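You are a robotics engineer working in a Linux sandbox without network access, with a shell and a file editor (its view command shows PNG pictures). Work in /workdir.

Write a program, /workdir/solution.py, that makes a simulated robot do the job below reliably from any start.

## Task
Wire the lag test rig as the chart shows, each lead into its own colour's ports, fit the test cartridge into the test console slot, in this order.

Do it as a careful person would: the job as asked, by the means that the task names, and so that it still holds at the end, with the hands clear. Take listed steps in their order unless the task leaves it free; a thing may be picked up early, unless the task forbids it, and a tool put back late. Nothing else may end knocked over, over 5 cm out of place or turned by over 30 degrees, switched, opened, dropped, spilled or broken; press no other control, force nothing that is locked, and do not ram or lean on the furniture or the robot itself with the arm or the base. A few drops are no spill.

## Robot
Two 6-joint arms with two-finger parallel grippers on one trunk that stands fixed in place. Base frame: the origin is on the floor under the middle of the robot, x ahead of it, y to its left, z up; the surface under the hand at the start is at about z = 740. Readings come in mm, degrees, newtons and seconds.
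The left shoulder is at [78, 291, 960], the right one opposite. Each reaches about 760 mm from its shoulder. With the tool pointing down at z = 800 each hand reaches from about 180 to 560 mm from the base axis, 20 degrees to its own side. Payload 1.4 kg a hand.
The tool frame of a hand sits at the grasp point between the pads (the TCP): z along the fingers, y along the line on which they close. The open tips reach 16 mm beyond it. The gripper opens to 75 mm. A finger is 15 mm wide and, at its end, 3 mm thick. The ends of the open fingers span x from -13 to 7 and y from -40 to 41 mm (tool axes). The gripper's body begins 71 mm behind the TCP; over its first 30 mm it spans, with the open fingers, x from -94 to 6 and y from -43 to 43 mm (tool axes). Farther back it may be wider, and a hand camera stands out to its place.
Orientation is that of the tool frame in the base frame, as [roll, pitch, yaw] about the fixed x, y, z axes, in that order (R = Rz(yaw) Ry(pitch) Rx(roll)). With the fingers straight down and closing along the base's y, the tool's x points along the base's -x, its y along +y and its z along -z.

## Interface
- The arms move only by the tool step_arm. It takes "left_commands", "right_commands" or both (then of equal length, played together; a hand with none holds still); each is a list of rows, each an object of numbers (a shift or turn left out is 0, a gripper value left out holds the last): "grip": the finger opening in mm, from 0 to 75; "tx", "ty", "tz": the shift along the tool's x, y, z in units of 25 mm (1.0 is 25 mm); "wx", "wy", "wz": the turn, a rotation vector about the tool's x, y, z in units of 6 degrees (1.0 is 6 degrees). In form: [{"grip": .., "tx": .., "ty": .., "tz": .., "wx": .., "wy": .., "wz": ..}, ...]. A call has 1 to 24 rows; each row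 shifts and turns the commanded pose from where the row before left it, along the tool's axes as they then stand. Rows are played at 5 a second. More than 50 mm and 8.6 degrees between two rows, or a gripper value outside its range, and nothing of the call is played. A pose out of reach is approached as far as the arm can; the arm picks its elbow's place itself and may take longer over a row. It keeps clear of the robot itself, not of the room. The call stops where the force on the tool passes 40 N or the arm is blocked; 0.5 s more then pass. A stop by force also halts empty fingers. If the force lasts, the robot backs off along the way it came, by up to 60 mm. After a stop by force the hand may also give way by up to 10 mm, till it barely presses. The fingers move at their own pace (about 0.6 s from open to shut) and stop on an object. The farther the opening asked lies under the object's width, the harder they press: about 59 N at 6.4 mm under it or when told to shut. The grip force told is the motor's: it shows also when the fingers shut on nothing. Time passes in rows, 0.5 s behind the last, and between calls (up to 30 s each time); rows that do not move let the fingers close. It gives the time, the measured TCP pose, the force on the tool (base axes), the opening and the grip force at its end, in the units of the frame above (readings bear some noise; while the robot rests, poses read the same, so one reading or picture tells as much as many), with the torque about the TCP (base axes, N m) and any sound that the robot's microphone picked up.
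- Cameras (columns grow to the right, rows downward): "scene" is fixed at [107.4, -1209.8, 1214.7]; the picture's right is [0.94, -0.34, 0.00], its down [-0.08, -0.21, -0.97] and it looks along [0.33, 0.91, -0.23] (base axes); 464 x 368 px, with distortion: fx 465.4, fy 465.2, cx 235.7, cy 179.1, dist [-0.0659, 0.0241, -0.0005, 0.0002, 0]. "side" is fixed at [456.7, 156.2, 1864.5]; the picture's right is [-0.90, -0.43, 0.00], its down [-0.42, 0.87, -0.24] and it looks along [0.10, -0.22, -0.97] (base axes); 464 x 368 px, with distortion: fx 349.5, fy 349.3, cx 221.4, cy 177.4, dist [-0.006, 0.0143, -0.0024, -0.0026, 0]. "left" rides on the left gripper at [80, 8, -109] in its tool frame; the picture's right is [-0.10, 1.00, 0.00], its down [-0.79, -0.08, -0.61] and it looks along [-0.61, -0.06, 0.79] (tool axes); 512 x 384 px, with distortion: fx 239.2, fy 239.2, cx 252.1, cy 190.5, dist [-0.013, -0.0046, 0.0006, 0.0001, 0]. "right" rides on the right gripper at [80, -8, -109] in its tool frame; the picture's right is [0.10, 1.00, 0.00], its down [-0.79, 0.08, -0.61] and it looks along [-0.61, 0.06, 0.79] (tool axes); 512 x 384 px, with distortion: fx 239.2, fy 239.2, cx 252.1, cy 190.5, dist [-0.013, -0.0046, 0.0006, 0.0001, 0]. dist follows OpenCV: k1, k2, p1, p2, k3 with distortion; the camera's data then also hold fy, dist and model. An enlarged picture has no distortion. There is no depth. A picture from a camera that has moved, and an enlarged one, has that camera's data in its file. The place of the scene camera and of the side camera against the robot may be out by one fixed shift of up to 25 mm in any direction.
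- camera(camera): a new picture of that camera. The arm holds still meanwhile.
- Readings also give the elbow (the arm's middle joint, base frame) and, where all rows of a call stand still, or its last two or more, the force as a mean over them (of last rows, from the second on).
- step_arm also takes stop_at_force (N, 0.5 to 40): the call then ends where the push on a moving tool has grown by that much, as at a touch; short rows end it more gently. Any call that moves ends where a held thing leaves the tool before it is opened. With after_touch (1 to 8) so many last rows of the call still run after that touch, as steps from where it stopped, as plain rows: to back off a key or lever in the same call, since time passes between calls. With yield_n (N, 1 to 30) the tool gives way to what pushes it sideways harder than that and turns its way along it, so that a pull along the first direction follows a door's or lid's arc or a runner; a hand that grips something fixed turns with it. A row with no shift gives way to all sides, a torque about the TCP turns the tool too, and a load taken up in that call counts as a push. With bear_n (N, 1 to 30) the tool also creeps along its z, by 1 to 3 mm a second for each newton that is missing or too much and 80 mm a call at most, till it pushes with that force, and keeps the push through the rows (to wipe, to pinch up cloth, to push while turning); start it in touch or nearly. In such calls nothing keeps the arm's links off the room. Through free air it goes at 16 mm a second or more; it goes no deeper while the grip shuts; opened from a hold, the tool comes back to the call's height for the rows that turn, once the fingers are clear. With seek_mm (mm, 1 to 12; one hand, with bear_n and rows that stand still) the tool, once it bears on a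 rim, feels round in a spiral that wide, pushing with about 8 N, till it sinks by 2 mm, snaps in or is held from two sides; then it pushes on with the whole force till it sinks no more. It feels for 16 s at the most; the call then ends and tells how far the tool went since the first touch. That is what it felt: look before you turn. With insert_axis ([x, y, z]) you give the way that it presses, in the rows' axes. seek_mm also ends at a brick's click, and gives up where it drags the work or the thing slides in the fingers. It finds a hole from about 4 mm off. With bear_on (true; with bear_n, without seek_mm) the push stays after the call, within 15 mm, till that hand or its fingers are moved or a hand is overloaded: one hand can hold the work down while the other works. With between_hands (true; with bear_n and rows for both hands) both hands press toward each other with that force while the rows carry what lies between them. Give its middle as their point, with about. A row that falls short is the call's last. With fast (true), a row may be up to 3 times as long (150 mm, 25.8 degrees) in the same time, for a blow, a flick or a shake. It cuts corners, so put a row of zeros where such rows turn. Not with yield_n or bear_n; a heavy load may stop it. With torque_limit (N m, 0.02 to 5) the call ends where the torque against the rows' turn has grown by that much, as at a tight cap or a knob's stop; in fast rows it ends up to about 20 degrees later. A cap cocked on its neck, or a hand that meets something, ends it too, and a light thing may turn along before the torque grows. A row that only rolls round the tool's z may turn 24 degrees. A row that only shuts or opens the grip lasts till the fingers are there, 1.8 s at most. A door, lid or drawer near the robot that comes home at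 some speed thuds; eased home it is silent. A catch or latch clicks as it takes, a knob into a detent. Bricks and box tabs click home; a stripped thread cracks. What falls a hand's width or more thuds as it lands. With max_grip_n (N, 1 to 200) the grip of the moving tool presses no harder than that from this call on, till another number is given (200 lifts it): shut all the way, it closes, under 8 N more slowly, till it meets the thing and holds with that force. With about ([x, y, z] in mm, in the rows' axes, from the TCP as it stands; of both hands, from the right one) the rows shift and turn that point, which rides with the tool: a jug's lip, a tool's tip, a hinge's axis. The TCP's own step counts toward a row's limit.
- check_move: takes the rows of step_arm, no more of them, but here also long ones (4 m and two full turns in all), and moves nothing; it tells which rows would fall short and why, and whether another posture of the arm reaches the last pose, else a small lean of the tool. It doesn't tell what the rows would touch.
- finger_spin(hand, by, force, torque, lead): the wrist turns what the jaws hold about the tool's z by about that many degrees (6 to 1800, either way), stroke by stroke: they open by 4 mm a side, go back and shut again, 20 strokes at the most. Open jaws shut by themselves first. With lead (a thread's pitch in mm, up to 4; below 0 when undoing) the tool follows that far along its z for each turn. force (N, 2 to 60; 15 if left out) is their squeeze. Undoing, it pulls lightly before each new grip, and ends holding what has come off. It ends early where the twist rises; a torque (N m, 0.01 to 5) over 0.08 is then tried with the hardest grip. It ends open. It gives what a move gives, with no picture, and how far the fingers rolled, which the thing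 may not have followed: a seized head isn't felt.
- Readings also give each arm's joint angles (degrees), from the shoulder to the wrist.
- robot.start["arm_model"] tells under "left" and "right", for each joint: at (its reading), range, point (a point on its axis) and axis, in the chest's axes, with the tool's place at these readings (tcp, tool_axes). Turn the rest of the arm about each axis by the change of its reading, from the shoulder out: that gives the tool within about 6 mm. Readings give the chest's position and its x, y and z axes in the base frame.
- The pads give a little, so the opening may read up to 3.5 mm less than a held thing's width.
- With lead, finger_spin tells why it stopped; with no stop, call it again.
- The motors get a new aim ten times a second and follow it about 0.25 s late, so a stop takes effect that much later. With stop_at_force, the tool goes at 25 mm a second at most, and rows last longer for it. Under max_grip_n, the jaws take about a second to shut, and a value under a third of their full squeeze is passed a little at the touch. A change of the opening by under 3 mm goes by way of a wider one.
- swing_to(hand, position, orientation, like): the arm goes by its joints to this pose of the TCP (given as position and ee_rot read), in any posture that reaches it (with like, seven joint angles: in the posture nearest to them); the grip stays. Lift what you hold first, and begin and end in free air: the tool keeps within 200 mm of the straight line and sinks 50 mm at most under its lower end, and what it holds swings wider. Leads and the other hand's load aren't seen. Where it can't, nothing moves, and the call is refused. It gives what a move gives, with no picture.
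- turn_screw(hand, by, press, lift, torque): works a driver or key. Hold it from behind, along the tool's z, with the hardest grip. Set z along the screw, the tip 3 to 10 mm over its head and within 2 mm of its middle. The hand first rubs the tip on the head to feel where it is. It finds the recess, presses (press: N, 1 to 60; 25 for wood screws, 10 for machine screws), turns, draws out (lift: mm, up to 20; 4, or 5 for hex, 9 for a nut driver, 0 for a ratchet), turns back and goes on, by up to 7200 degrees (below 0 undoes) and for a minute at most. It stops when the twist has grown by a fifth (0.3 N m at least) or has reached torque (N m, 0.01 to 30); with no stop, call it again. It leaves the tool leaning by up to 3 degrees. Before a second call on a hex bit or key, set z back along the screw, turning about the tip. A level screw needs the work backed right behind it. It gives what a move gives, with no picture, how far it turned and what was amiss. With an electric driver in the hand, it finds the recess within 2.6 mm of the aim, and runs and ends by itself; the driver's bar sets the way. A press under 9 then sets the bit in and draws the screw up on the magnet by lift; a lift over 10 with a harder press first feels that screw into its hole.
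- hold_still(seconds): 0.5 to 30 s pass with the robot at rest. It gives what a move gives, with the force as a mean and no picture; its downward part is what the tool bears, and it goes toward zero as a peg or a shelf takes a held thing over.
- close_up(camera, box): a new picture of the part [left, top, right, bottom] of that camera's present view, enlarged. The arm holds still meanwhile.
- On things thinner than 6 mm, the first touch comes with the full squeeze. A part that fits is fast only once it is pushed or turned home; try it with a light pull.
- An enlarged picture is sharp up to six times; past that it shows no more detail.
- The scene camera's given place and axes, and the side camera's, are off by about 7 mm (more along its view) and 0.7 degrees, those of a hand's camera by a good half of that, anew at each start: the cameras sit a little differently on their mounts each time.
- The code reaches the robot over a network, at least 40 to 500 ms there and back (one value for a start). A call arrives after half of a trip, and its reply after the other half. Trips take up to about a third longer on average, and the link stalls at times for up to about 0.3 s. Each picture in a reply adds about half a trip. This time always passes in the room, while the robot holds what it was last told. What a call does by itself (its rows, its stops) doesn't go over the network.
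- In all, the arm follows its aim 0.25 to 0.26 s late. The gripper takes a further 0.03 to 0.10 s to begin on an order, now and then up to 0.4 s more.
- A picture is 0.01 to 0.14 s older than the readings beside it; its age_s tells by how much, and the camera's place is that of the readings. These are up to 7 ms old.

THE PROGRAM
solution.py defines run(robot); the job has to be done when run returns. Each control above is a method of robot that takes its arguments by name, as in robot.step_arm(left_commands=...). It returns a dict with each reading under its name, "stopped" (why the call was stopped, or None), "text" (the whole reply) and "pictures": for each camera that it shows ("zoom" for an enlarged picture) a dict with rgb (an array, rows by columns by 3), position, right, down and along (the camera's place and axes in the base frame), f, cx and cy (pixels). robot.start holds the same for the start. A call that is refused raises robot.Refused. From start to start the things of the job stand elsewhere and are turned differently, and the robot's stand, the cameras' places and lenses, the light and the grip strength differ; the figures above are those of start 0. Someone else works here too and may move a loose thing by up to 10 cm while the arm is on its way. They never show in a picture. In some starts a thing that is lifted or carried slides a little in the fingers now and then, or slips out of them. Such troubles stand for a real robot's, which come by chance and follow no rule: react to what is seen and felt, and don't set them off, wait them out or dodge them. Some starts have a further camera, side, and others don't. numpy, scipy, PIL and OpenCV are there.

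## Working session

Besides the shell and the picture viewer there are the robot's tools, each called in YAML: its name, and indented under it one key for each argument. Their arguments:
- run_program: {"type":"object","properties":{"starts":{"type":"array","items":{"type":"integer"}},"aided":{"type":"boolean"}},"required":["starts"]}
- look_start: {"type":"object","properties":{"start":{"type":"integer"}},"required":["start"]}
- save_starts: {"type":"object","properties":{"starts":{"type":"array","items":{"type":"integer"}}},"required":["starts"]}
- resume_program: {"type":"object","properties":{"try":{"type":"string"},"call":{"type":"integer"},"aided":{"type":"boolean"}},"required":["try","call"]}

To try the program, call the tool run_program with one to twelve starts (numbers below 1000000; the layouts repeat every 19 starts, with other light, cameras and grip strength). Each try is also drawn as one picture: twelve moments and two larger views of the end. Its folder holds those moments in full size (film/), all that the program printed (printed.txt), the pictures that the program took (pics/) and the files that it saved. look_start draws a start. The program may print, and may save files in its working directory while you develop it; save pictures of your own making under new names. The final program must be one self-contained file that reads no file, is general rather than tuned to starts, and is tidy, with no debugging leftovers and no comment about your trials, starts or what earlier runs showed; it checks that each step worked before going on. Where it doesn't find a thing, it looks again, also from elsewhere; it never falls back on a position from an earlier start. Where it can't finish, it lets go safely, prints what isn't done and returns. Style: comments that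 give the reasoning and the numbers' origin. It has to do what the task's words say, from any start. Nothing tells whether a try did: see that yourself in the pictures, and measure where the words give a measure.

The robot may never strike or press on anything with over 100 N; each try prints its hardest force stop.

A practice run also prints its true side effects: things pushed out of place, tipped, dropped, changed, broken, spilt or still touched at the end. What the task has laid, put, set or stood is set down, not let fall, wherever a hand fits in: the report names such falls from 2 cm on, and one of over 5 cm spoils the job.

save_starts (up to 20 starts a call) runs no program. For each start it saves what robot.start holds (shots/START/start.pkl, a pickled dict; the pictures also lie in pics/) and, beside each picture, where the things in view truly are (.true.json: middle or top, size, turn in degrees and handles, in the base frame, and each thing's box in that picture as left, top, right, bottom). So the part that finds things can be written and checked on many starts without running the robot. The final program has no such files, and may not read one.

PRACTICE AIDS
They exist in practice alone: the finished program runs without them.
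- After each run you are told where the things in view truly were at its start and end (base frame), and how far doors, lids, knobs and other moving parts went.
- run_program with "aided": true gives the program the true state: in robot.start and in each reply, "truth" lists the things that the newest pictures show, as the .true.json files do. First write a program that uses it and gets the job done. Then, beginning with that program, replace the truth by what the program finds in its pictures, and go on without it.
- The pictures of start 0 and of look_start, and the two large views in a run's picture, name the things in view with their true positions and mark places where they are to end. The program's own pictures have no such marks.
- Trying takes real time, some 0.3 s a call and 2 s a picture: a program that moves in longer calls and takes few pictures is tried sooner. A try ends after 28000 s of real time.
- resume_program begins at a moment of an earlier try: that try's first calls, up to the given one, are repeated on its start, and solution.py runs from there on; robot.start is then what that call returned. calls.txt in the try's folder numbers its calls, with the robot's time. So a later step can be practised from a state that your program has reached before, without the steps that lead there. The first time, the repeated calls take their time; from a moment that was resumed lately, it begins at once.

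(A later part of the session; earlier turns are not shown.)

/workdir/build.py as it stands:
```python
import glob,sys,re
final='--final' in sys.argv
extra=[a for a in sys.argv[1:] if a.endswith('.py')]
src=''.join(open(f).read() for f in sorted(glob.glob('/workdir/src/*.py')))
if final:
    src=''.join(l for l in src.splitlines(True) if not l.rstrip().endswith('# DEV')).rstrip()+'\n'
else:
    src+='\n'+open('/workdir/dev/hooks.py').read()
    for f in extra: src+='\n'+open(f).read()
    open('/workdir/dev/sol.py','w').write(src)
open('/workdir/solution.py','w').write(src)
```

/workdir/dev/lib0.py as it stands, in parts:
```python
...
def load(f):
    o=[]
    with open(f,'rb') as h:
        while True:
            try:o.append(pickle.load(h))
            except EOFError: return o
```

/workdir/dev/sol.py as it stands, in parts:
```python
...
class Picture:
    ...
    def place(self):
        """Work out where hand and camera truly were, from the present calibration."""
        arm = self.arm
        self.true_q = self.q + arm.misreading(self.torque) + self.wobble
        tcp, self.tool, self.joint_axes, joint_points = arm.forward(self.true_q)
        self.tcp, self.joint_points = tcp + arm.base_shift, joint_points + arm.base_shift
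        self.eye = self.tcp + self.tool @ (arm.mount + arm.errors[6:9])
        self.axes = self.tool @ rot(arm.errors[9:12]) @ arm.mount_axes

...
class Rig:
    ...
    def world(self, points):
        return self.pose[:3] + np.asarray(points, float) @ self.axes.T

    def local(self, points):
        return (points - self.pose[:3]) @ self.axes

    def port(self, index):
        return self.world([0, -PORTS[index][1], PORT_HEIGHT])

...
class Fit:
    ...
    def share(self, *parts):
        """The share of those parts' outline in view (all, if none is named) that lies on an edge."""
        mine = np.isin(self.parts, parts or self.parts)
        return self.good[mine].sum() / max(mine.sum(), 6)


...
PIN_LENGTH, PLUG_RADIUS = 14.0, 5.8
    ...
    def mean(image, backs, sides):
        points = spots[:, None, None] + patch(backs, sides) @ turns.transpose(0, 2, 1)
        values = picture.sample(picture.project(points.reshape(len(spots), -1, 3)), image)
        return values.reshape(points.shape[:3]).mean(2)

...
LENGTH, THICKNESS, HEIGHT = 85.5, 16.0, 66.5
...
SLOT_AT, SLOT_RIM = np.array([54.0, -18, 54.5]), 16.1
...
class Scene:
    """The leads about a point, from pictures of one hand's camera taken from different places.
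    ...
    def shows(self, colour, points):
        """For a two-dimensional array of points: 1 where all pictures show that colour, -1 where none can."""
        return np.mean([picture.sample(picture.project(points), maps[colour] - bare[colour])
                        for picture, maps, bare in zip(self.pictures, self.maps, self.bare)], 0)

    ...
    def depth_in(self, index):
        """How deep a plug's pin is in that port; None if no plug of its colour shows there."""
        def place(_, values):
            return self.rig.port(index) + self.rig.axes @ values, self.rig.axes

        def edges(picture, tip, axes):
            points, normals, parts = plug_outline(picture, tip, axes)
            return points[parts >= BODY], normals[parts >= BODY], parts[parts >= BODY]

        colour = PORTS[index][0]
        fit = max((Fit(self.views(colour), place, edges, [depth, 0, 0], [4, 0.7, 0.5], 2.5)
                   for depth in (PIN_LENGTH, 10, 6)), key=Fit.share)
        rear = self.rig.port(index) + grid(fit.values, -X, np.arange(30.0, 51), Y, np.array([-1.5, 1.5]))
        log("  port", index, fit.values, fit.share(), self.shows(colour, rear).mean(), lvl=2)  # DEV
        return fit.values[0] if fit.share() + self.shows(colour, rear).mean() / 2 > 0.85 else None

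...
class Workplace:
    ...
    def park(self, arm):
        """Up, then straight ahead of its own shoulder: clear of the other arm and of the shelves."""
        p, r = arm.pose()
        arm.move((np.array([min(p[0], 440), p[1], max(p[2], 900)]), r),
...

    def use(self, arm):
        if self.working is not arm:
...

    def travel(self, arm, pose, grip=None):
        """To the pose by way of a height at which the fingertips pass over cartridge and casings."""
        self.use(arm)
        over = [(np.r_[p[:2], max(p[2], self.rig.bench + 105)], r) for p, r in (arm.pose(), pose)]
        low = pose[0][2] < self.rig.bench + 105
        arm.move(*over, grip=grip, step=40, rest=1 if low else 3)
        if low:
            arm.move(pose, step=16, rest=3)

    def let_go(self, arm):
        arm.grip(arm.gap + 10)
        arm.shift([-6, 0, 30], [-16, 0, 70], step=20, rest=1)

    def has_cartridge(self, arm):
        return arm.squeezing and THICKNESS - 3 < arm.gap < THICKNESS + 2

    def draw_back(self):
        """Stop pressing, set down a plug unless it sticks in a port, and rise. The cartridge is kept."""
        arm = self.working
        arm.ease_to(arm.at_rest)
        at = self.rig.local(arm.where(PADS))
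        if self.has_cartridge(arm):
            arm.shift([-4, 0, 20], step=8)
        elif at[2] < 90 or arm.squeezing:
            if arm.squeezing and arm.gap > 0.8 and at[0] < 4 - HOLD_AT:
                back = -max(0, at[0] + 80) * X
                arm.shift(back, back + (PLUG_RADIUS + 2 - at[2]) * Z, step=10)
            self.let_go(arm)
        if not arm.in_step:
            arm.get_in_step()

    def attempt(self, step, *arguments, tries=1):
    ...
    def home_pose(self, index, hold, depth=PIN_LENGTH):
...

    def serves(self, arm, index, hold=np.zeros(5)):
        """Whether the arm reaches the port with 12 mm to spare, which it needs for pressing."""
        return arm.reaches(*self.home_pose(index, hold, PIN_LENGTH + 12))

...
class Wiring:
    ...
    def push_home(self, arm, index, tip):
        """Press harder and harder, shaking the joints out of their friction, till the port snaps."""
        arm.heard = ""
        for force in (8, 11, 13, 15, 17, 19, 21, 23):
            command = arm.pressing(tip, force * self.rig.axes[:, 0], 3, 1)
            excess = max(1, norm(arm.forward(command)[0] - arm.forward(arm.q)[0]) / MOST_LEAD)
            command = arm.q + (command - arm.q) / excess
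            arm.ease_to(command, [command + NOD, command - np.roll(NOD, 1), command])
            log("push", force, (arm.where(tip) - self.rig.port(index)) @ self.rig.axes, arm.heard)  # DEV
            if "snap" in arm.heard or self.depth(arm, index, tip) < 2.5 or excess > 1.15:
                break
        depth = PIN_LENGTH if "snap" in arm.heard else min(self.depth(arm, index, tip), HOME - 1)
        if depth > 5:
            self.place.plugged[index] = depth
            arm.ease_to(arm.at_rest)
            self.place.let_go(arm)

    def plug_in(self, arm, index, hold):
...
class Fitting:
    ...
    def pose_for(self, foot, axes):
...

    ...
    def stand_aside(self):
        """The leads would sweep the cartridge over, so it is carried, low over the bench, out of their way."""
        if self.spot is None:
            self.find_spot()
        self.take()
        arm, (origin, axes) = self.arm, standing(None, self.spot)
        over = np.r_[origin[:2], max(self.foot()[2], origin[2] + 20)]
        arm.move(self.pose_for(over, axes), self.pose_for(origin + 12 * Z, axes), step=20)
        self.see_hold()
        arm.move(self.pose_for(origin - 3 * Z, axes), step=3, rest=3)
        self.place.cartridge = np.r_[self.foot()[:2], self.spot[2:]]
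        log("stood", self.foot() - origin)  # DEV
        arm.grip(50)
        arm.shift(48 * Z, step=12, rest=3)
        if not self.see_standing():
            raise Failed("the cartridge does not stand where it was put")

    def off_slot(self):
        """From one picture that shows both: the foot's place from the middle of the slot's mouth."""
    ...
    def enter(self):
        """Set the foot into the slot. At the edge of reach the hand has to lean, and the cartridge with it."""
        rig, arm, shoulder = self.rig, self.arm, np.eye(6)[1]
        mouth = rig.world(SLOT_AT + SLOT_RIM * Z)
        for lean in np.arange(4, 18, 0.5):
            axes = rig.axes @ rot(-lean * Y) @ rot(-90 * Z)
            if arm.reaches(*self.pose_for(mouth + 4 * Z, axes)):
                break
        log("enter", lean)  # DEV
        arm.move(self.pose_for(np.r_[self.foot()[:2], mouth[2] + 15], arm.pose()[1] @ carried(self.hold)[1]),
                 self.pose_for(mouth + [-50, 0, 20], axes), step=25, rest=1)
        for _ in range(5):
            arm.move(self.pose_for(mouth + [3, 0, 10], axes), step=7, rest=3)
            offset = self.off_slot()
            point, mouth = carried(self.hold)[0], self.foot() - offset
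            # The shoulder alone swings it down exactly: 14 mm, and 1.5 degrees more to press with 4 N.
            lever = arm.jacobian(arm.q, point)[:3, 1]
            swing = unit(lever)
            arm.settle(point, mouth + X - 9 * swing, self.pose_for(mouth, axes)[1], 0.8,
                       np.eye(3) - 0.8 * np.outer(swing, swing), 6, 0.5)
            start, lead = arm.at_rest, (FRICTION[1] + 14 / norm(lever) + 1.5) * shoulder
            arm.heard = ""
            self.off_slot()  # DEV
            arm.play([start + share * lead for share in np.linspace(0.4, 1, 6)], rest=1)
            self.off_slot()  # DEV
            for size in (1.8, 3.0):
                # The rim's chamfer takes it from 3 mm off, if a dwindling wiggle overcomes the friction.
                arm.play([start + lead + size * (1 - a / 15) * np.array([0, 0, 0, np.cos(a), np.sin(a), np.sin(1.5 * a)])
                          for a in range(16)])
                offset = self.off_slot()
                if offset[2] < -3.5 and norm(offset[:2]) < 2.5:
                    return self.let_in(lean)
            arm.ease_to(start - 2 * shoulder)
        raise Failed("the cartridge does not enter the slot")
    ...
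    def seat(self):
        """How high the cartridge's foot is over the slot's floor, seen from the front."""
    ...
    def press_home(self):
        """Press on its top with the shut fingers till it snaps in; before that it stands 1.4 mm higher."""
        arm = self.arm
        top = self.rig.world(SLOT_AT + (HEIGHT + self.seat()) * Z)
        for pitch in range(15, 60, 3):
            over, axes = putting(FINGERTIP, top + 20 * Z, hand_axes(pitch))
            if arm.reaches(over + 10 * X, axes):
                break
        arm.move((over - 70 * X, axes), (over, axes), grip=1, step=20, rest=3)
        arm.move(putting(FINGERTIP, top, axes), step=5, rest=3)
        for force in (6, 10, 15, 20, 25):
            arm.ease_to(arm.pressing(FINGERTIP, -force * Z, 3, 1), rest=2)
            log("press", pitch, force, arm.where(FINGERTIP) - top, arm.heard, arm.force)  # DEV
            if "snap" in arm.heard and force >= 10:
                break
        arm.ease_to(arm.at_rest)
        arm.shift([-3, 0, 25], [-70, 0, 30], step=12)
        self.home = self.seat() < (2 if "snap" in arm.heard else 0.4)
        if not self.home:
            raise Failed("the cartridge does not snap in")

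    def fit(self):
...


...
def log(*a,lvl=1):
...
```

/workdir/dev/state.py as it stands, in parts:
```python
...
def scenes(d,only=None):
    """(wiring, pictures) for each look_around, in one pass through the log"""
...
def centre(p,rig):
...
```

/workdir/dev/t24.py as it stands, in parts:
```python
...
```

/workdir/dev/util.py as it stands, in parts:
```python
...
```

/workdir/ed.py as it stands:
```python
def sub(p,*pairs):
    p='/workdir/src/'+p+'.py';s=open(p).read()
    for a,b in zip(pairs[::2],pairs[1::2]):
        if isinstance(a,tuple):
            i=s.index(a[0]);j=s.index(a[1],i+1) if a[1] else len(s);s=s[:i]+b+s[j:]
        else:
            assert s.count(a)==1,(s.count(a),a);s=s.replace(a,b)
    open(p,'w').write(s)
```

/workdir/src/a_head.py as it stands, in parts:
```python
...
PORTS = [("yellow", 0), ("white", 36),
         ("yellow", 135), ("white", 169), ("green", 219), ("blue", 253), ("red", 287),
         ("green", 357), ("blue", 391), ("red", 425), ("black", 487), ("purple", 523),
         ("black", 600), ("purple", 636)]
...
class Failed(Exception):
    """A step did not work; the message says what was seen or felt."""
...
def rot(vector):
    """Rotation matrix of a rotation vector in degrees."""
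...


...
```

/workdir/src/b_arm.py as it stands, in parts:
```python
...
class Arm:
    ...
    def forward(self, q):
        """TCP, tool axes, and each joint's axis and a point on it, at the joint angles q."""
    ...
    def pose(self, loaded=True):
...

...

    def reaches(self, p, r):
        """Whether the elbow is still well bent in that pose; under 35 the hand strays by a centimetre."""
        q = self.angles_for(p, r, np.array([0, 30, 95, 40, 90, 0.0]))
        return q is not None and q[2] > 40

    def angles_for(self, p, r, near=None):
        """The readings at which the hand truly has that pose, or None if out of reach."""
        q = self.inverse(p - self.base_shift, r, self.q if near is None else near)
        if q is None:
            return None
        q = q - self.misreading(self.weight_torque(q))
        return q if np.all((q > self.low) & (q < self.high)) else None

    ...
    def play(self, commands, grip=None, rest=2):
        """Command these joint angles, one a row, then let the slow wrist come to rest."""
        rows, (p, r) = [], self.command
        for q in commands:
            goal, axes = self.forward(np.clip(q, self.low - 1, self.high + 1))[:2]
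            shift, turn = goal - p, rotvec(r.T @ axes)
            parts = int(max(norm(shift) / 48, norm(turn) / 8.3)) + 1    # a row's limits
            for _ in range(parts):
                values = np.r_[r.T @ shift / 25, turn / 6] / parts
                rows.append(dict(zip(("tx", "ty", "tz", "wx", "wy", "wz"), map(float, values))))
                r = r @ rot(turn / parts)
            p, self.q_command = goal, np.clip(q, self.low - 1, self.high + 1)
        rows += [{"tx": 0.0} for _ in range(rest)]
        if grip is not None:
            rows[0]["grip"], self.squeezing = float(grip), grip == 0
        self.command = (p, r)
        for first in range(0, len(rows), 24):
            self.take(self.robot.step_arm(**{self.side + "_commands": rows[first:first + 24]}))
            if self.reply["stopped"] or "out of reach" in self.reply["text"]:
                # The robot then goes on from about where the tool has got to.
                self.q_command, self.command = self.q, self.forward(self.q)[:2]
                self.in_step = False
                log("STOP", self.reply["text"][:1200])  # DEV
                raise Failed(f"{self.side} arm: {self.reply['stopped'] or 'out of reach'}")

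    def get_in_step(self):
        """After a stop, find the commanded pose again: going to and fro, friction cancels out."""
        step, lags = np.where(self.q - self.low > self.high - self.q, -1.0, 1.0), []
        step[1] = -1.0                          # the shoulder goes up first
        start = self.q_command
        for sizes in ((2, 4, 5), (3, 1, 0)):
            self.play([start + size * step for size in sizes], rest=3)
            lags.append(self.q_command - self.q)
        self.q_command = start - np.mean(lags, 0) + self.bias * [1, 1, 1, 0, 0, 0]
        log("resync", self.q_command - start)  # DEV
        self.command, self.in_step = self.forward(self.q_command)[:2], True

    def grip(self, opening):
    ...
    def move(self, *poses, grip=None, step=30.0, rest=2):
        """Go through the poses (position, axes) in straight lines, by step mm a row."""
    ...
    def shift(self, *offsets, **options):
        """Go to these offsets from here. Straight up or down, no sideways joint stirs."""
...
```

```bash
cd /workdir && for s in 2 4 6 10; do r=runs/017_start$s; echo $r; grep -E "took|stood|enter|slot|seat|press|SOUND|STOP|FAILED|resync" $r/log.txt | cut -c1-135 | head -40; done; grep -A22 STOP runs/017_start2/log.txt | grep -iE "reach|stop|row" | cut -c1-400
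```

```text
runs/017_start2
[28] took 15.3 [ 0.03 -0.   -0.3   0.    0.32  0.  ]
[33] stood [ 0.85 -2.76  2.24]
[42] took 15.3 [ 0.48  0.    1.86  0.   -0.34 -0.  ]
[44] enter 12.5
[47] slot [ 2.03 -0.43  0.04] 0.56 [ 8.   -0.52 24.65] -0.67 [  2.41  61.67  34.93  71.94  91.55 -89.57]
[54] slot [ 1.99 -0.65  0.09] 0.61 [2.93 0.57 9.59] -0.45 [  2.54  62.23  37.07  70.7   91.74 -90.03]
[56] slot [ 1.24 -0.27  0.04] 0.77 [ 0.95  0.32 -8.67] -0.2 [  2.54  63.8   38.11  69.47  91.65 -89.81]
[58] slot [ 2.16  0.86 -0.04] 0.77 [ 0.85  0.25 -8.87] -0.11 [  2.6   64.4   37.01  70.01  91.67 -89.74]
[60] STOP t: 95.0
[60] FAILED fit left arm: out of reach
[61] STOP t: 95.9
[64] STOP t: 101.7
[64] FAILED fit left arm: stopped in row 11 (left hand): the force on the tool passed its limit at 40 N (the readings are from after th
[67] resync [ 0.15  3.62  0.22  4.55 -0.6   1.75]
runs/017_start4
[28] took 15.2 [ 0.08 -0.    0.46 -0.    0.13 -0.  ]
[33] stood [2.35 0.9  2.04]
[42] took 15.2 [-0.52  0.    1.42  0.    0.1   0.  ]
[44] enter 7.0
[47] slot [ 2.48 -0.84 -0.09] 0.77 [ 1.93  1.63 12.19] 0.1 [  2.07  60.91  36.1   71.1   90.86 -84.89]
[54] slot [3.04 1.76 0.1 ] 0.78 [ 3.54 -3.32  9.21] -0.29 [  1.77  62.06  34.35  71.71  89.35 -85.3 ]
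[56] slot [3.52 0.81 0.32] 0.93 [  0.63  -1.1  -13.91] -0.29 [  1.83  64.67  34.26  70.94  89.89 -85.1 ]
[58] slot [ 4.61 -1.14  0.43] 0.87 [  0.58  -1.23 -14.17] -0.32 [  1.74  65.42  32.85  71.66  89.82 -85.14]
[65] seat [ 0.25 -1.54  1.07 -0.14  0.07 -0.26] 0.77 [0.26 0.12 0.13 0.16 0.3  0.31]
[68] SOUND heard snap
[68] press 24 6 [-1.84 -4.24 -2.2 ] snap [-2.7 -0.4  8.4]
[69] press 24 10 [-1.24 -4.39 -2.99] snap [ 5.3 -1.5 15.6]
[73] seat [-0.   -0.69 -0.4  -0.25  0.07 -0.16] 0.78 [0.27 0.14 0.13 0.17 0.31 0.32]
runs/017_start6
[27] took 15.3 [ 0.54  0.   -0.77 -0.    0.07  0.  ]
[32] stood [3.09 0.24 6.75]
[41] took 15.3 [0.59 0.   1.61 0.   0.14 0.  ]
[43] enter 10.0
[46] slot [-1.48 -1.38  0.01] 0.78 [ 4.07  1.18 13.05] 0.03 [  1.91  60.94  37.22  71.09  89.84 -89.09]
[53] slot [-1.47 -1.08  0.01] 0.87 [ 3.37 -1.07  8.52] -0.16 [  1.7   60.48  39.    69.77  89.29 -89.29]
[55] slot [-1.81  0.19  0.14] 0.93 [  1.08  -1.5  -12.6 ] -0.11 [  1.85  63.04  38.64  69.26  89.27 -89.24]
[57] slot [-1.64 -0.89  0.18] 0.94 [  1.    -1.77 -12.62] -0.22 [  1.78  63.5   37.69  69.91  89.23 -89.25]
[64] seat [-0.59  1.83  0.75  0.03  0.19 -0.16] 0.85 [0.29 0.13 0.14 0.16 0.33 0.33]
[66] SOUND heard snap
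[67] press 27 6 [-0.16 -2.31 -0.76] snap [ 6.3 -0.2 11.2]
[68] press 27 10 [-0.06 -2.29 -0.93] snap [-5.   0.4 12.7]
[72] seat [-0.51  0.6  -0.69 -0.    0.38 -0.19] 0.85 [0.28 0.14 0.14 0.17 0.31 0.33]
runs/017_start10
[28] took 15.0 [-0.44 -0.   -0.96 -0.    0.37  0.  ]
[33] stood [ 1.02 -0.31  0.84]
[42] took 15.0 [ 0.07 -0.    0.45 -0.    0.02 -0.  ]
[44] enter 10.5
[47] slot [-1.69 -0.07  0.07] 0.82 [ 7.18 -4.62 14.71] 0.19 [  8.26  61.76  34.89  70.73  92.32 -83.35]
[51] slot [-1.87 -1.1  -0.05] 0.74 [ 3.24  0.11 11.7 ] -0.31 [  8.34  61.11  36.66  70.34  93.38 -83.87]
[53] slot [-1.83 -0.71  0.03] 0.93 [ 0.31  0.56 -5.12] -0.35 [  8.27  62.88  36.99  69.84  93.3  -83.89]
[55] slot [-1.73 -0.99  0.13] 0.94 [ 0.63  0.74 -8.53] -0.2 [  8.26  63.91  35.6   70.49  93.32 -83.71]
[62] seat [-0.54 -1.01  1.87 -0.   -0.35 -0.19] 0.81 [0.29 0.14 0.14 0.16 0.31 0.32]
[65] SOUND heard snap
[65] press 27 6 [ 0.28 -2.27 -1.1 ] snap [ 3.2 -1.  10.3]
[66] press 27 10 [ 0.22 -2.47 -1.76] snap [ 3.  -0.8 15.7]
[70] seat [-0.3   0.32  0.56 -0.13 -0.28 -0.12] 0.8 [0.28 0.14 0.15 0.17 0.31 0.33]
[60] STOP t: 95.0
left hand out of reach, approached as far as the arm can: row 1 (row 1: the arm can't take that pose from this posture; short by 0.0 mm and 3.0 degrees)
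[61] STOP t: 95.9
left hand out of reach, approached as far as the arm can: row 1 (row 1: the arm can't take that pose from this posture; short by 5.0 mm and 0.0 degrees)
[64] STOP t: 101.7
stops so far: 1, the hardest at 40 N
stopped in row 11 (left hand): the force on the tool passed its limit at 40 N (the readings are from after the stop); the commanded pose is now the measured one
[64] FAILED fit left arm: stopped in row 11 (left hand): the force on the tool passed its limit at 40 N (the readings are from after the stop); the commanded pose is now the measured one
```

```bash
cd /workdir/dev && python3 t24.py 017_start2 44 68 | cut -c1-170
```

```text
44 clos None [0 0 0 0 0 0] cmd [0.019] [0 0 0 0 0 0 0]  
45 step 73.8 [  2.7  43.2  69.8  57.3  91.5 -89.5] cmd [  2.99  44.67  68.06  58.2   91.   -89.52] [-9.4  1.4 -1.6]  
46 step 76.7 [  2.4  61.7  34.7  72.1  91.6 -89.5] cmd [  2.2   62.8   36.28  71.37  91.38 -89.61] [ 1.2 -0.2  1.9]  
47 clos None [0 0 0 0 0 0] cmd [0.031] [0 0 0 0 0 0 0]  
48 step 78.5 [  2.5  61.9  37.7  71.4  91.6 -89.5] cmd [  2.27  64.49  36.04  72.6   91.44 -89.6 ] [-0.5 -0.8  3.5]  
49 step 79.6 [  2.6  62.   37.4  71.   91.6 -89.5] cmd [  2.47  63.19  36.94  70.83  91.79 -89.5 ] [-1.1  0.8  1.3]  
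50 step 80.8 [  2.6  62.   37.3  70.2  91.9 -89.5] cmd [  2.56  63.32  36.64  70.52  91.82 -89.5 ] [-1.6  0.5  0.4]  
51 step 81.9 [  2.5  62.2  37.   71.   91.5 -89.6] cmd [  2.62  63.35  36.58  70.55  91.66 -89.5 ] [-3.9 -0.5  0.3]  
52 step 83.1 [  2.5  62.2  37.2  70.7  91.6 -89.6] cmd [  2.5   63.54  36.26  70.47  91.73 -89.6 ] [-3.5 -0.4  0.6]  
53 step 84.2 [  2.6  62.3  37.   70.8  91.8 -90. ] cmd [  2.5   63.48  36.43  70.48  91.83 -90.1 ] [-2.6  0.   0.7]  
54 clos None [0 0 0 0 0 0] cmd [0.03] [0 0 0 0 0 0 0]  
55 step 86.7 [  2.6  63.9  37.8  69.7  91.7 -89.8] cmd [  2.58  67.84  36.24  70.58  91.8  -90.  ] [ 1.  -0.2  6.2]  
56 clos None [0 0 0 0 0 0] cmd [0.029] [0 0 0 0 0 0 0]  
57 step 91.4 [  2.6  64.4  37.   70.1  91.7 -89.7] cmd [  2.58  67.84  36.24  70.58  91.8  -90.  ] [-5.4  0.2  4.8]  
58 clos None [0 0 0 0 0 0] cmd [0.039] [0 0 0 0 0 0 0]  
59 step 93.1 [  2.6  64.2  37.4  69.6  91.7 -89.7] cmd [  2.59  65.72  36.26  66.29  91.67 -89.74] [ 2.6 -0.4  4.1]  
60 step 95.0 [  2.6  64.3  37.   69.9  91.6 -89.7] cmd [  2.59  65.72  36.26  66.29  91.67 -89.74] [ 1.7  1.2 -0.2]  
61 step 95.9 [  2.6  71.1  24.3  77.1  91.6 -89.7] cmd [  2.58  67.38  34.78  66.46  91.67 -89.74] [-10.4  -0.1   1.4]  
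62 step 97.3 [  2.5  76.1  20.7  78.8  91.7 -89.7] cmd [  2.56  69.01  33.41  66.55  91.67 -89.74] [ 6.5 -0.8  0.2]  
63 step 98.8 [  2.5  76.8  19.1  76.6  91.7 -89.7] cmd [  2.56  69.01  33.41  66.55  91.67 -89.74] [ 3.  -0.1 -1.6]  
64 step 101.7 [ -0.1  49.4  61.   35.   83.5 -69.7] cmd [ -0.77  27.52 100.12   9.27  90.2   -2.27] [-10.1   0.   -0.8] stopped in row 11 (left hand): the force on the to
65 step 102.8 [ -0.2  51.2  61.2  36.1  83.5 -68.9] cmd [ -0.12  50.73  60.28  34.8   83.5  -69.7 ] [-12.1   1.6  -0.9]  
66 step 104.7 [  4.5  50.3  65.4  34.6  87.8 -63.7] cmd [  4.88  45.73  65.28  29.8   88.5  -64.7 ] [-1.4  0.4 -4.4]  
67 step 106.6 [  0.6  50.8  62.1  39.1  83.  -67.2] cmd [ -0.12  50.73  60.28  34.8   83.5  -69.7 ] [-15.5  -1.2  -0.7]  
68 step 111.4 [  6.1  -6.1 111.2  69.   92.8   4.8] cmd [  4.64  -9.87 113.56  64.93  92.4    1.98] [ 1.2 -0.7 -2.4]  
```

```bash
cd /workdir/dev && python3 t24.py 017_start10 54 60 | grep step | cut -c1-170;python3 t24.py 017_start4 57 63 | grep step | cut -c1-170; grep errors ../runs/017*/log.txt | cut -c1-90; python3 - <<'E'
from state import *
f=open(f'/workdir/runs/017_start2/log.pkl','rb');s=pickle.load(f)[2]
print(s['arm_model']['left'])
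for n in range(1,64):
    name,k,rep,_=pickle.load(f)
    if n>=57 and name=='step_arm': print(n,rep['left_position'],rep['left_ee_rot'],rep['left_elbow'],rep['left_finger_gap'],len(k['left_commands']),np.sum([[r.get(x,0)*(25 if x[0]=='t' else 6) for x in 'tx ty tz wx wy wz'.split()] for r in k['left_commands']],0))
    if n==60: print([l for l in rep['text'].split('\n') if not l.startswith(('left_','right_','chest'))])
E
```

```text
54 step 105.9 [  8.3  63.9  35.6  70.5  93.4 -83.7] cmd [  8.03  65.55  34.79  71.1   93.4  -84.03] [-8.4  0.8  0.1]  
56 step 108.3 [  8.3  63.9  35.   70.9  93.3 -83.7] cmd [  7.99  64.02  33.9   68.13  93.32 -83.85] [-14.3   1.1  -2.6]  
57 step 109.8 [  8.3  63.9  34.8  68.8  93.3 -83.7] cmd [  7.99  64.02  33.9   68.13  93.32 -83.85] [-1.3  0.2 -1.7]  
59 step 112.0 [  8.3  63.9  34.8  68.3  93.3 -83.7] cmd [  7.99  64.02  33.9   68.13  93.32 -83.85] [ 3.6 -0.9  0.5]  
60 step 115.2 [  9.4  38.7  68.   54.2  94.5 -83. ] cmd [  9.57  37.12  68.34  53.93  94.81 -82.67] [5.5 0.3 0.2]  
57 step 105.1 [  1.7  65.3  33.2  71.4  89.9 -85.2] cmd [  1.85  66.21  34.16  71.56  89.41 -85.4 ] [-0.8 -0.3  3.3]  
59 step 107.1 [  1.8  65.1  33.4  71.3  90.  -85.1] cmd [  1.86  65.45  32.3   69.48  89.85 -85.14] [-1.8  0.   1.3]  
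60 step 108.5 [  1.7  65.1  32.6  69.8  89.9 -85.1] cmd [  1.86  65.45  32.3   69.48  89.85 -85.14] [ 4.7 -0.3  1.1]  
62 step 110.5 [  1.7  65.4  33.5  69.   89.9 -85.1] cmd [  1.86  65.45  32.3   69.48  89.85 -85.14] [10.3 -1.2  0.6]  
63 step 113.6 [  2.   38.9  70.   53.4  90.  -85. ] cmd [  2.55  37.46  70.32  52.94  90.38 -84.41] [12.3  1.3  2.1]  
../runs/017_start10/log.txt:[17] errors [-0.   -0.07 -0.63  1.84 -1.09  1.11 -0.48  0.45  
../runs/017_start11/log.txt:[17] errors [ 0.   -0.09 -0.17  0.64  0.5  -1.12  3.46  0.38 -
../runs/017_start18/log.txt:[17] errors [ 0.   -0.26  0.08 -0.67  2.33 -2.44 -0.88 -2.62 -
../runs/017_start2/log.txt:[17] errors [-0.    0.22  0.19 -3.82 -0.54  1.87  2.19 -2.72  0
../runs/017_start4/log.txt:[17] errors [-0.    0.45 -0.03  3.45 -0.82 -3.29 -3.98  2.25  4
../runs/017_start6/log.txt:[17] errors [-0.    0.51  0.2  -0.82  0.1   1.17  3.32  3.2  -5
../runs/017_start7/log.txt:[17] errors [ 0.    0.47  0.18 -0.04  0.37  2.36  0.27 -0.28 -3
../runs/017_start8/log.txt:[17] errors [-0.   -0.12 -0.21 -2.31 -0.9   1.11 -4.83 -2.34  4
{'at': [22.81, 2.35, 0.0, 92.74, 84.87, 89.44, 22.31], 'range': [[-148.0, 173.0], [-88.0, 118.0], [0.0, 0.0], [2.0, 175.0], [-88.0, 88.0], [2.0, 178.0], [-118.0, 118.0]], 'point': [[60.0, 300.0, -40.9], [78.4, 292.2, 0.0], [78.4, 292.2, 0.0], [88.4, 288.0, 263.8], [318.3, 191.4, 301.8], [354.7, 176.0, 227.8], [318.2, 191.0, 192.5]], 'axis': [[0.0, 0.0, -1.0], [0.3877, 0.9218, 0.0], [0.0, 0.0, 0.0], [0.3877, 0.9218, 0.0], [0.3877, 0.9218, 0.0], [0.9218, -0.3877, 0.0007], [0.0031, 0.0093, 1.0]], 'slides': [False, False, False, False, False, False, False], 'tcp': [273.8, 190.2, 61.7], 'tool_axes': [[-1.0, 0.0087, 0.0031], [0.0087, 0.9999, -0.0093], [-0.0031, -0.0093, -1.0]]}
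57 [607.0, 323.5, 848.0] [171.4, -1.6, 87.9] [318.2, 288.0, 1073.7] 15.0 18 [-0.3   0.01 -0.59 -0.04 -0.01 -0.12]
59 [607.7, 323.8, 848.6] [171.2, -1.6, 87.9] [316.9, 288.0, 1074.8] 15.0 3 [  0.07  24.7  -19.17  -6.39  -0.15  -0.44]
60 [607.7, 323.8, 848.9] [171.3, -1.6, 87.9] [318.0, 287.9, 1073.9] 28.2 2 [0. 0. 0. 0. 0. 0.]
['t: 95.0', "left hand out of reach, approached as far as the arm can: row 1 (row 1: the arm can't take that pose from this posture; short by 0.0 mm and 3.0 degrees)", "left joints allow a turn about the tool's z of: [20.0, -10.0]"]
61 [611.7, 324.0, 845.1] [172.5, -1.6, 88.0] [329.0, 288.0, 1045.0] 28.2 2 [-0.1  -0.08  8.33  0.36  0.   -0.  ]
62 [606.6, 324.8, 816.0] [175.6, -1.7, 87.9] [336.0, 287.8, 1023.0] 28.2 2 [-0.11 -0.33  8.49  0.36  0.   -0.  ]
63 [619.4, 324.1, 818.3] [172.5, -1.6, 88.0] [337.2, 287.8, 1020.1] 38.4 2 [0. 0. 0. 0. 0. 0.]
```

```bash
cd /workdir && ls runs/017_start2/film runs/017_start4/film runs/016_start2/film | tr '\n' ' '
```

```text
runs/016_start2/film: 00_0s.png 01_18s.png 02_31s.png 03_51s.png 04_72s.png 05_85s.png 06_102s.png 07_117s.png 08_142s.png 09_166s.png 10_189s.png 11_212s.png  runs/017_start2/film: 00_0s.png 01_12s.png 02_18s.png 03_31s.png 04_46s.png 05_52s.png 06_65s.png 07_74s.png 08_87s.png 09_99s.png 10_105s.png 11_112s.png  runs/017_start4/film: 00_0s.png 01_13s.png 02_28s.png 03_41s.png 04_52s.png 05_63s.png 06_74s.png 07_85s.png 08_96s.png 09_114s.png 10_130s.png 11_140s.png 
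```

View /workdir/runs/017_start2/film.png

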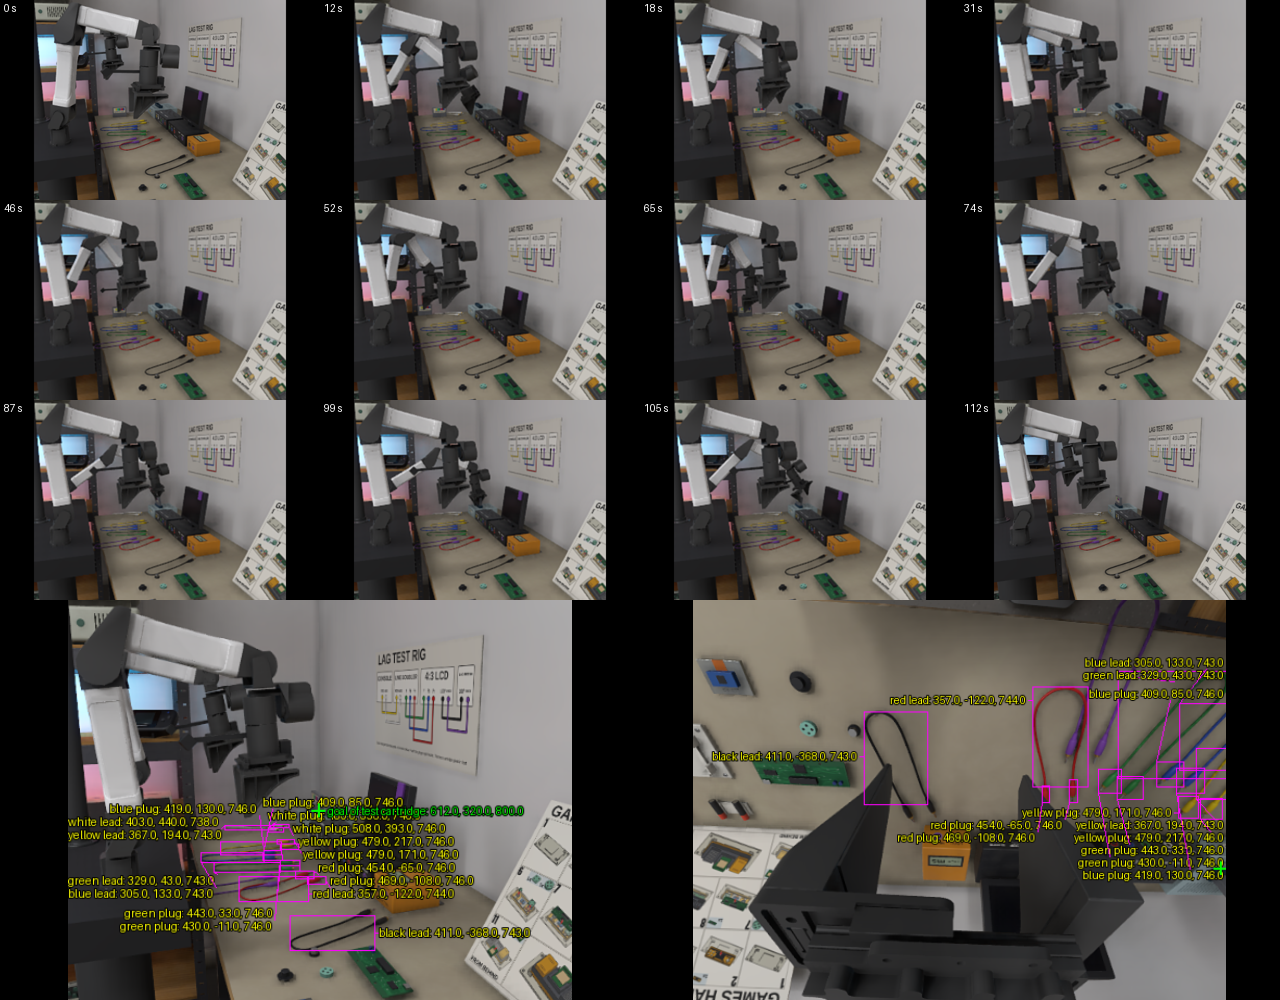

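```bash
cd /workdir && python3 - <<'E'
from ed import sub
sub('b_arm',
('    def reaches(self','    def angles_for'),'''    def reaches(self, p, r, leeway=0):
        """Whether the elbow is still well bent in that pose. Near the stretch the hand strays from
        its readings by a centimetre, the sooner the more the wrist misreads."""
        q = self.angles_for(p, r, np.array([0, 30, 95, 40, 90, 0.0]))
        return q is not None and q[2] + leeway > 38 + 2.2 * abs(self.errors[3])

''',
('''            if self.reply["stopped"] or "out of reach"''','    def get_in_step'),'''            # A stop or a pose out of reach changes the robot's commanded pose by an unknown amount.
            self.in_step &= not self.reply["stopped"] and "out of reach" not in self.reply["text"]
            if self.reply["stopped"] or "out of reach" in self.reply["text"]: log("STOP", [l for l in self.reply["text"].split("\\n") if not l.startswith(("left_", "right_", "chest"))])  # DEV
            if self.reply["stopped"]:
                self.q_command, self.command, self.bias = self.q, self.forward(self.q)[:2], np.zeros(6)
                raise Failed(f"{self.side} arm: {self.reply['stopped']}")

''',
'''        """After a stop, find the commanded pose again: going to and fro, friction cancels out."""
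''','''        """In free air, find the commanded pose again: going to and fro, friction cancels out."""
''',
'''        self.q_command = start - np.mean(lags, 0) + self.bias * [1, 1, 1, 0, 0, 0]
''','''        self.q_command, self.bias = start - np.mean(lags, 0), np.zeros(6)
''')
sub('m_job',
('    def travel(self','    def has_cartridge'),'''    def travel(self, arm, pose, grip=None):
        """To the pose by way of a height at which the fingertips pass over cartridge and casings."""
        self.use(arm)
        if not arm.in_step:
            self.park(arm)
            arm.get_in_step()
        over = [(np.r_[p[:2], max(p[2], self.rig.bench + 105)], r) for p, r in (arm.pose(), pose)]
        low = pose[0][2] < self.rig.bench + 105
        arm.move(*over, grip=grip, step=40, rest=1 if low else 3)
        if low:
            arm.move(pose, step=16, rest=3)

    def let_go(self, arm):
        p, r = arm.pose()
        if self.rig.local(p)[0] < 15:
            arm.grip(min(arm.gap + 10, 75))
            arm.shift([-6, 0, 30], [-16, 0, 70], step=20, rest=1)
        else:                                   # over the slot the hand can rise only by leaning more
            arm.grip(50)
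            arm.move((p + 45 * Z, rot(-6 * Y) @ r), (p + [-70, 0, 60], rot(-6 * Y) @ r), step=12)

''',
'''            arm.shift([-4, 0, 20], step=8)
        elif at[2] < 90 or arm.squeezing:''','''            arm.shift([-4, 0, np.clip(150 - at[2], 0, 20)], step=8)
        elif at[2] < 90 or at[0] > 15 or arm.squeezing:''',
'''            self.let_go(arm)
        if not arm.in_step:
            arm.get_in_step()
''','''            self.let_go(arm)
''',
'''        return arm.reaches(*self.home_pose(index, hold, PIN_LENGTH + 12))''',
'''        own_side = arm.sign * self.rig.port(index)[1] > 0
        return arm.reaches(*self.home_pose(index, hold, PIN_LENGTH + 12), leeway=12 * own_side)''')
sub('r_fit',
'if arm.reaches(*self.pose_for(mouth + 4 * Z, axes)):','if arm.reaches(*self.pose_for(mouth + [4, 0, 8], axes)):',
'np.arange(4, 18, 0.5)','np.arange(4, 16.1, 0.5)',
'''        arm.grip(50)
        p, r = arm.pose()
        arm.move((p + 45 * Z, rot(-6 * Y) @ r), (p + [-50, 0, 60], rot(-6 * Y) @ r), step=12)
''','''        self.place.let_go(arm)
''',
'''            self.off_slot()  # DEV
            arm.play([start + share * lead for share in np.linspace(0.4, 1, 6)], rest=1)
            self.off_slot()  # DEV
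''','''            arm.play([start + share * lead for share in np.linspace(0.4, 1, 6)], rest=1)
''',
'''        arm = self.arm
        top = self.rig.world(SLOT_AT + (HEIGHT + self.seat()) * Z)''','''        arm, before = self.arm, self.seat()
        top = self.rig.world(SLOT_AT + (HEIGHT + before) * Z)''',
'(2 if "snap" in arm.heard else 0.4)','(2 if "snap" in arm.heard else min(before - 0.9, 1))')
E
python3 build.py; cd dev; cat > t27.py <<'E'
from state import *
import sys
res=collections.defaultdict(list)
for d in sys.argv[1:]:
    for k,(w,col,pics) in enumerate(scenes(d)):
        if col is not None and k%3: continue
        c=centre(pics[0],w.rig)
        if w.rig.local(c)[0]<-130: continue
        near=[i for i in range(14) if abs((w.rig.port(i)-c)[1])<95]
        if not near: continue
        s=Scene(w.place,c,pics)
        for i in near:
            out=[];sol.log=lambda *a,**k:out.append(a)
            s.depth_in(i);a=[o for o in out if o[0]=='  port'][0]
            res[PORTS[i][0],i in w.place.plugged].append((round(a[3],2),round(float(a[4]),2),d[9:],pics[0].n))
for k in sorted(res):
    v=sorted(res[k],key=lambda t:(t[0]+t[1]/2)*(1 if k[1] else -1));print(k,len(v),[(round(float(t[0]+t[1]/2),2),float(t[0]),*t[2:]) for t in v[:4]])
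E
(python3 t27.py 015_start0 015_start9 > ../tmp/o1 &  python3 t27.py 015_start3 015_start15 > ../tmp/o2; wait); cat ../tmp/o1 ../tmp/o2
```

```text
('black', False) 7 [(1.18, 0.91, '0', 623), (1.07, 0.82, '0', 623), (0.27, 0.32, '0', 312), (0.21, 0.32, '0', 312)]
('black', True) 4 [(1.09, 0.84, '0', 649), (1.14, 0.88, '0', 525), (1.21, 0.94, '0', 525), (1.21, 0.93, '0', 649)]
('blue', False) 3 [(-0.25, 0.15, '0', 495), (-0.27, 0.23, '9', 359), (-0.33, 0.17, '9', 47)]
('blue', True) 7 [(1.39, 0.89, '0', 531), (1.4, 0.9, '0', 629), (1.44, 0.94, '0', 636), (1.44, 0.94, '0', 655)]
('green', False) 5 [(0.12, 0.49, '9', 455), (0.07, 0.41, '9', 359), (-0.08, 0.19, '0', 46), (-0.11, 0.39, '9', 630)]
('green', True) 7 [(1.29, 0.88, '0', 495), (1.41, 0.91, '0', 655), (1.44, 0.94, '0', 636), (1.45, 0.95, '0', 531)]
('purple', False) 2 [(-0.23, 0.18, '0', 312), (-0.3, 0.2, '9', 164)]
('purple', True) 7 [(1.23, 0.9, '0', 408), (1.42, 0.92, '0', 525), (1.42, 0.92, '0', 649), (1.43, 0.93, '0', 623)]
('red', False) 1 [(-0.1, 0.4, '9', 47)]
('red', True) 10 [(1.34, 0.91, '0', 495), (1.37, 0.87, '0', 531), (1.37, 0.98, '9', 359), (1.39, 0.97, '0', 495)]
('white', False) 6 [(0.36, 0.39, '9', 455), (0.28, 0.33, '9', 630), (0.19, 0.28, '0', 134), (0.14, 0.24, '9', 359)]
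('white', True) 9 [(1.06, 0.93, '0', 662), (1.09, 0.94, '0', 636), (1.1, 0.97, '0', 538), (1.22, 0.97, '0', 642)]
('yellow', False) 2 [(-0.03, 0.31, '9', 455), (-0.33, 0.17, '0', 46)]
('yellow', True) 10 [(1.42, 0.92, '9', 557), (1.46, 0.96, '0', 642), (1.46, 0.96, '0', 668), (1.46, 0.96, '9', 557)]
('black', False) 3 [(0.98, 0.85, '3', 681), (0.26, 0.38, '3', 47), (0.08, 0.23, '3', 47)]
('black', True) 9 [(0.96, 0.89, '3', 583), (1.0, 0.88, '3', 681), (1.03, 0.92, '3', 485), (1.16, 0.94, '15', 660)]
('blue', False) 8 [(-0.15, 0.33, '15', 577), (-0.18, 0.32, '15', 463), (-0.19, 0.31, '3', 404), (-0.2, 0.29, '15', 46)]
('blue', True) 8 [(1.43, 0.93, '3', 636), (1.45, 0.95, '15', 640), (1.46, 0.96, '3', 485), (1.46, 0.96, '15', 577)]
('green', False) 7 [(0.29, 0.63, '3', 210), (0.18, 0.45, '15', 46), (0.03, 0.4, '15', 373), (-0.09, 0.33, '15', 463)]
('green', True) 11 [(1.3, 0.96, '3', 485), (1.43, 0.96, '15', 577), (1.43, 0.93, '3', 404), (1.43, 0.93, '15', 577)]
('purple', False) 3 [(1.42, 0.92, '3', 681), (-0.09, 0.25, '3', 583), (-0.29, 0.2, '3', 47)]
('purple', True) 7 [(1.45, 0.95, '3', 630), (1.45, 0.95, '15', 634), (1.46, 0.96, '3', 630), (1.46, 0.96, '15', 634)]
('red', False) 6 [(0.17, 0.51, '3', 485), (0.1, 0.44, '3', 297), (-0.12, 0.18, '3', 47), (-0.21, 0.23, '3', 297)]
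('red', True) 10 [(1.31, 0.98, '3', 583), (1.32, 0.99, '15', 463), (1.33, 0.99, '15', 373), (1.36, 0.99, '15', 577)]
('white', False) 3 [(0.28, 0.35, '3', 120), (0.12, 0.3, '15', 302), (0.12, 0.24, '15', 46)]
('white', True) 12 [(1.0, 0.93, '3', 210), (1.11, 0.94, '15', 373), (1.17, 0.93, '3', 404), (1.18, 0.92, '3', 643)]
('yellow', False) 3 [(0.05, 0.39, '3', 120), (0.0, 0.26, '15', 46), (-0.03, 0.31, '3', 210)]
('yellow', True) 8 [(1.45, 0.95, '3', 649), (1.46, 0.96, '15', 302), (1.48, 0.98, '3', 649), (1.48, 0.98, '15', 302)]
```

```bash
cd /workdir && python3 - <<'E'
from ed import sub
sub('h_scene','''        return fit.values[0] if fit.share() + self.shows(colour, rear).mean() / 2 > 0.85 else None''',
'''        # A plug scores 1 or more, an empty port 0.4 at most.
        return fit.values[0] if fit.share() + self.shows(colour, rear).mean() / 2 > 0.72 else None''')
E
python3 build.py
```

```text
(no output)
```

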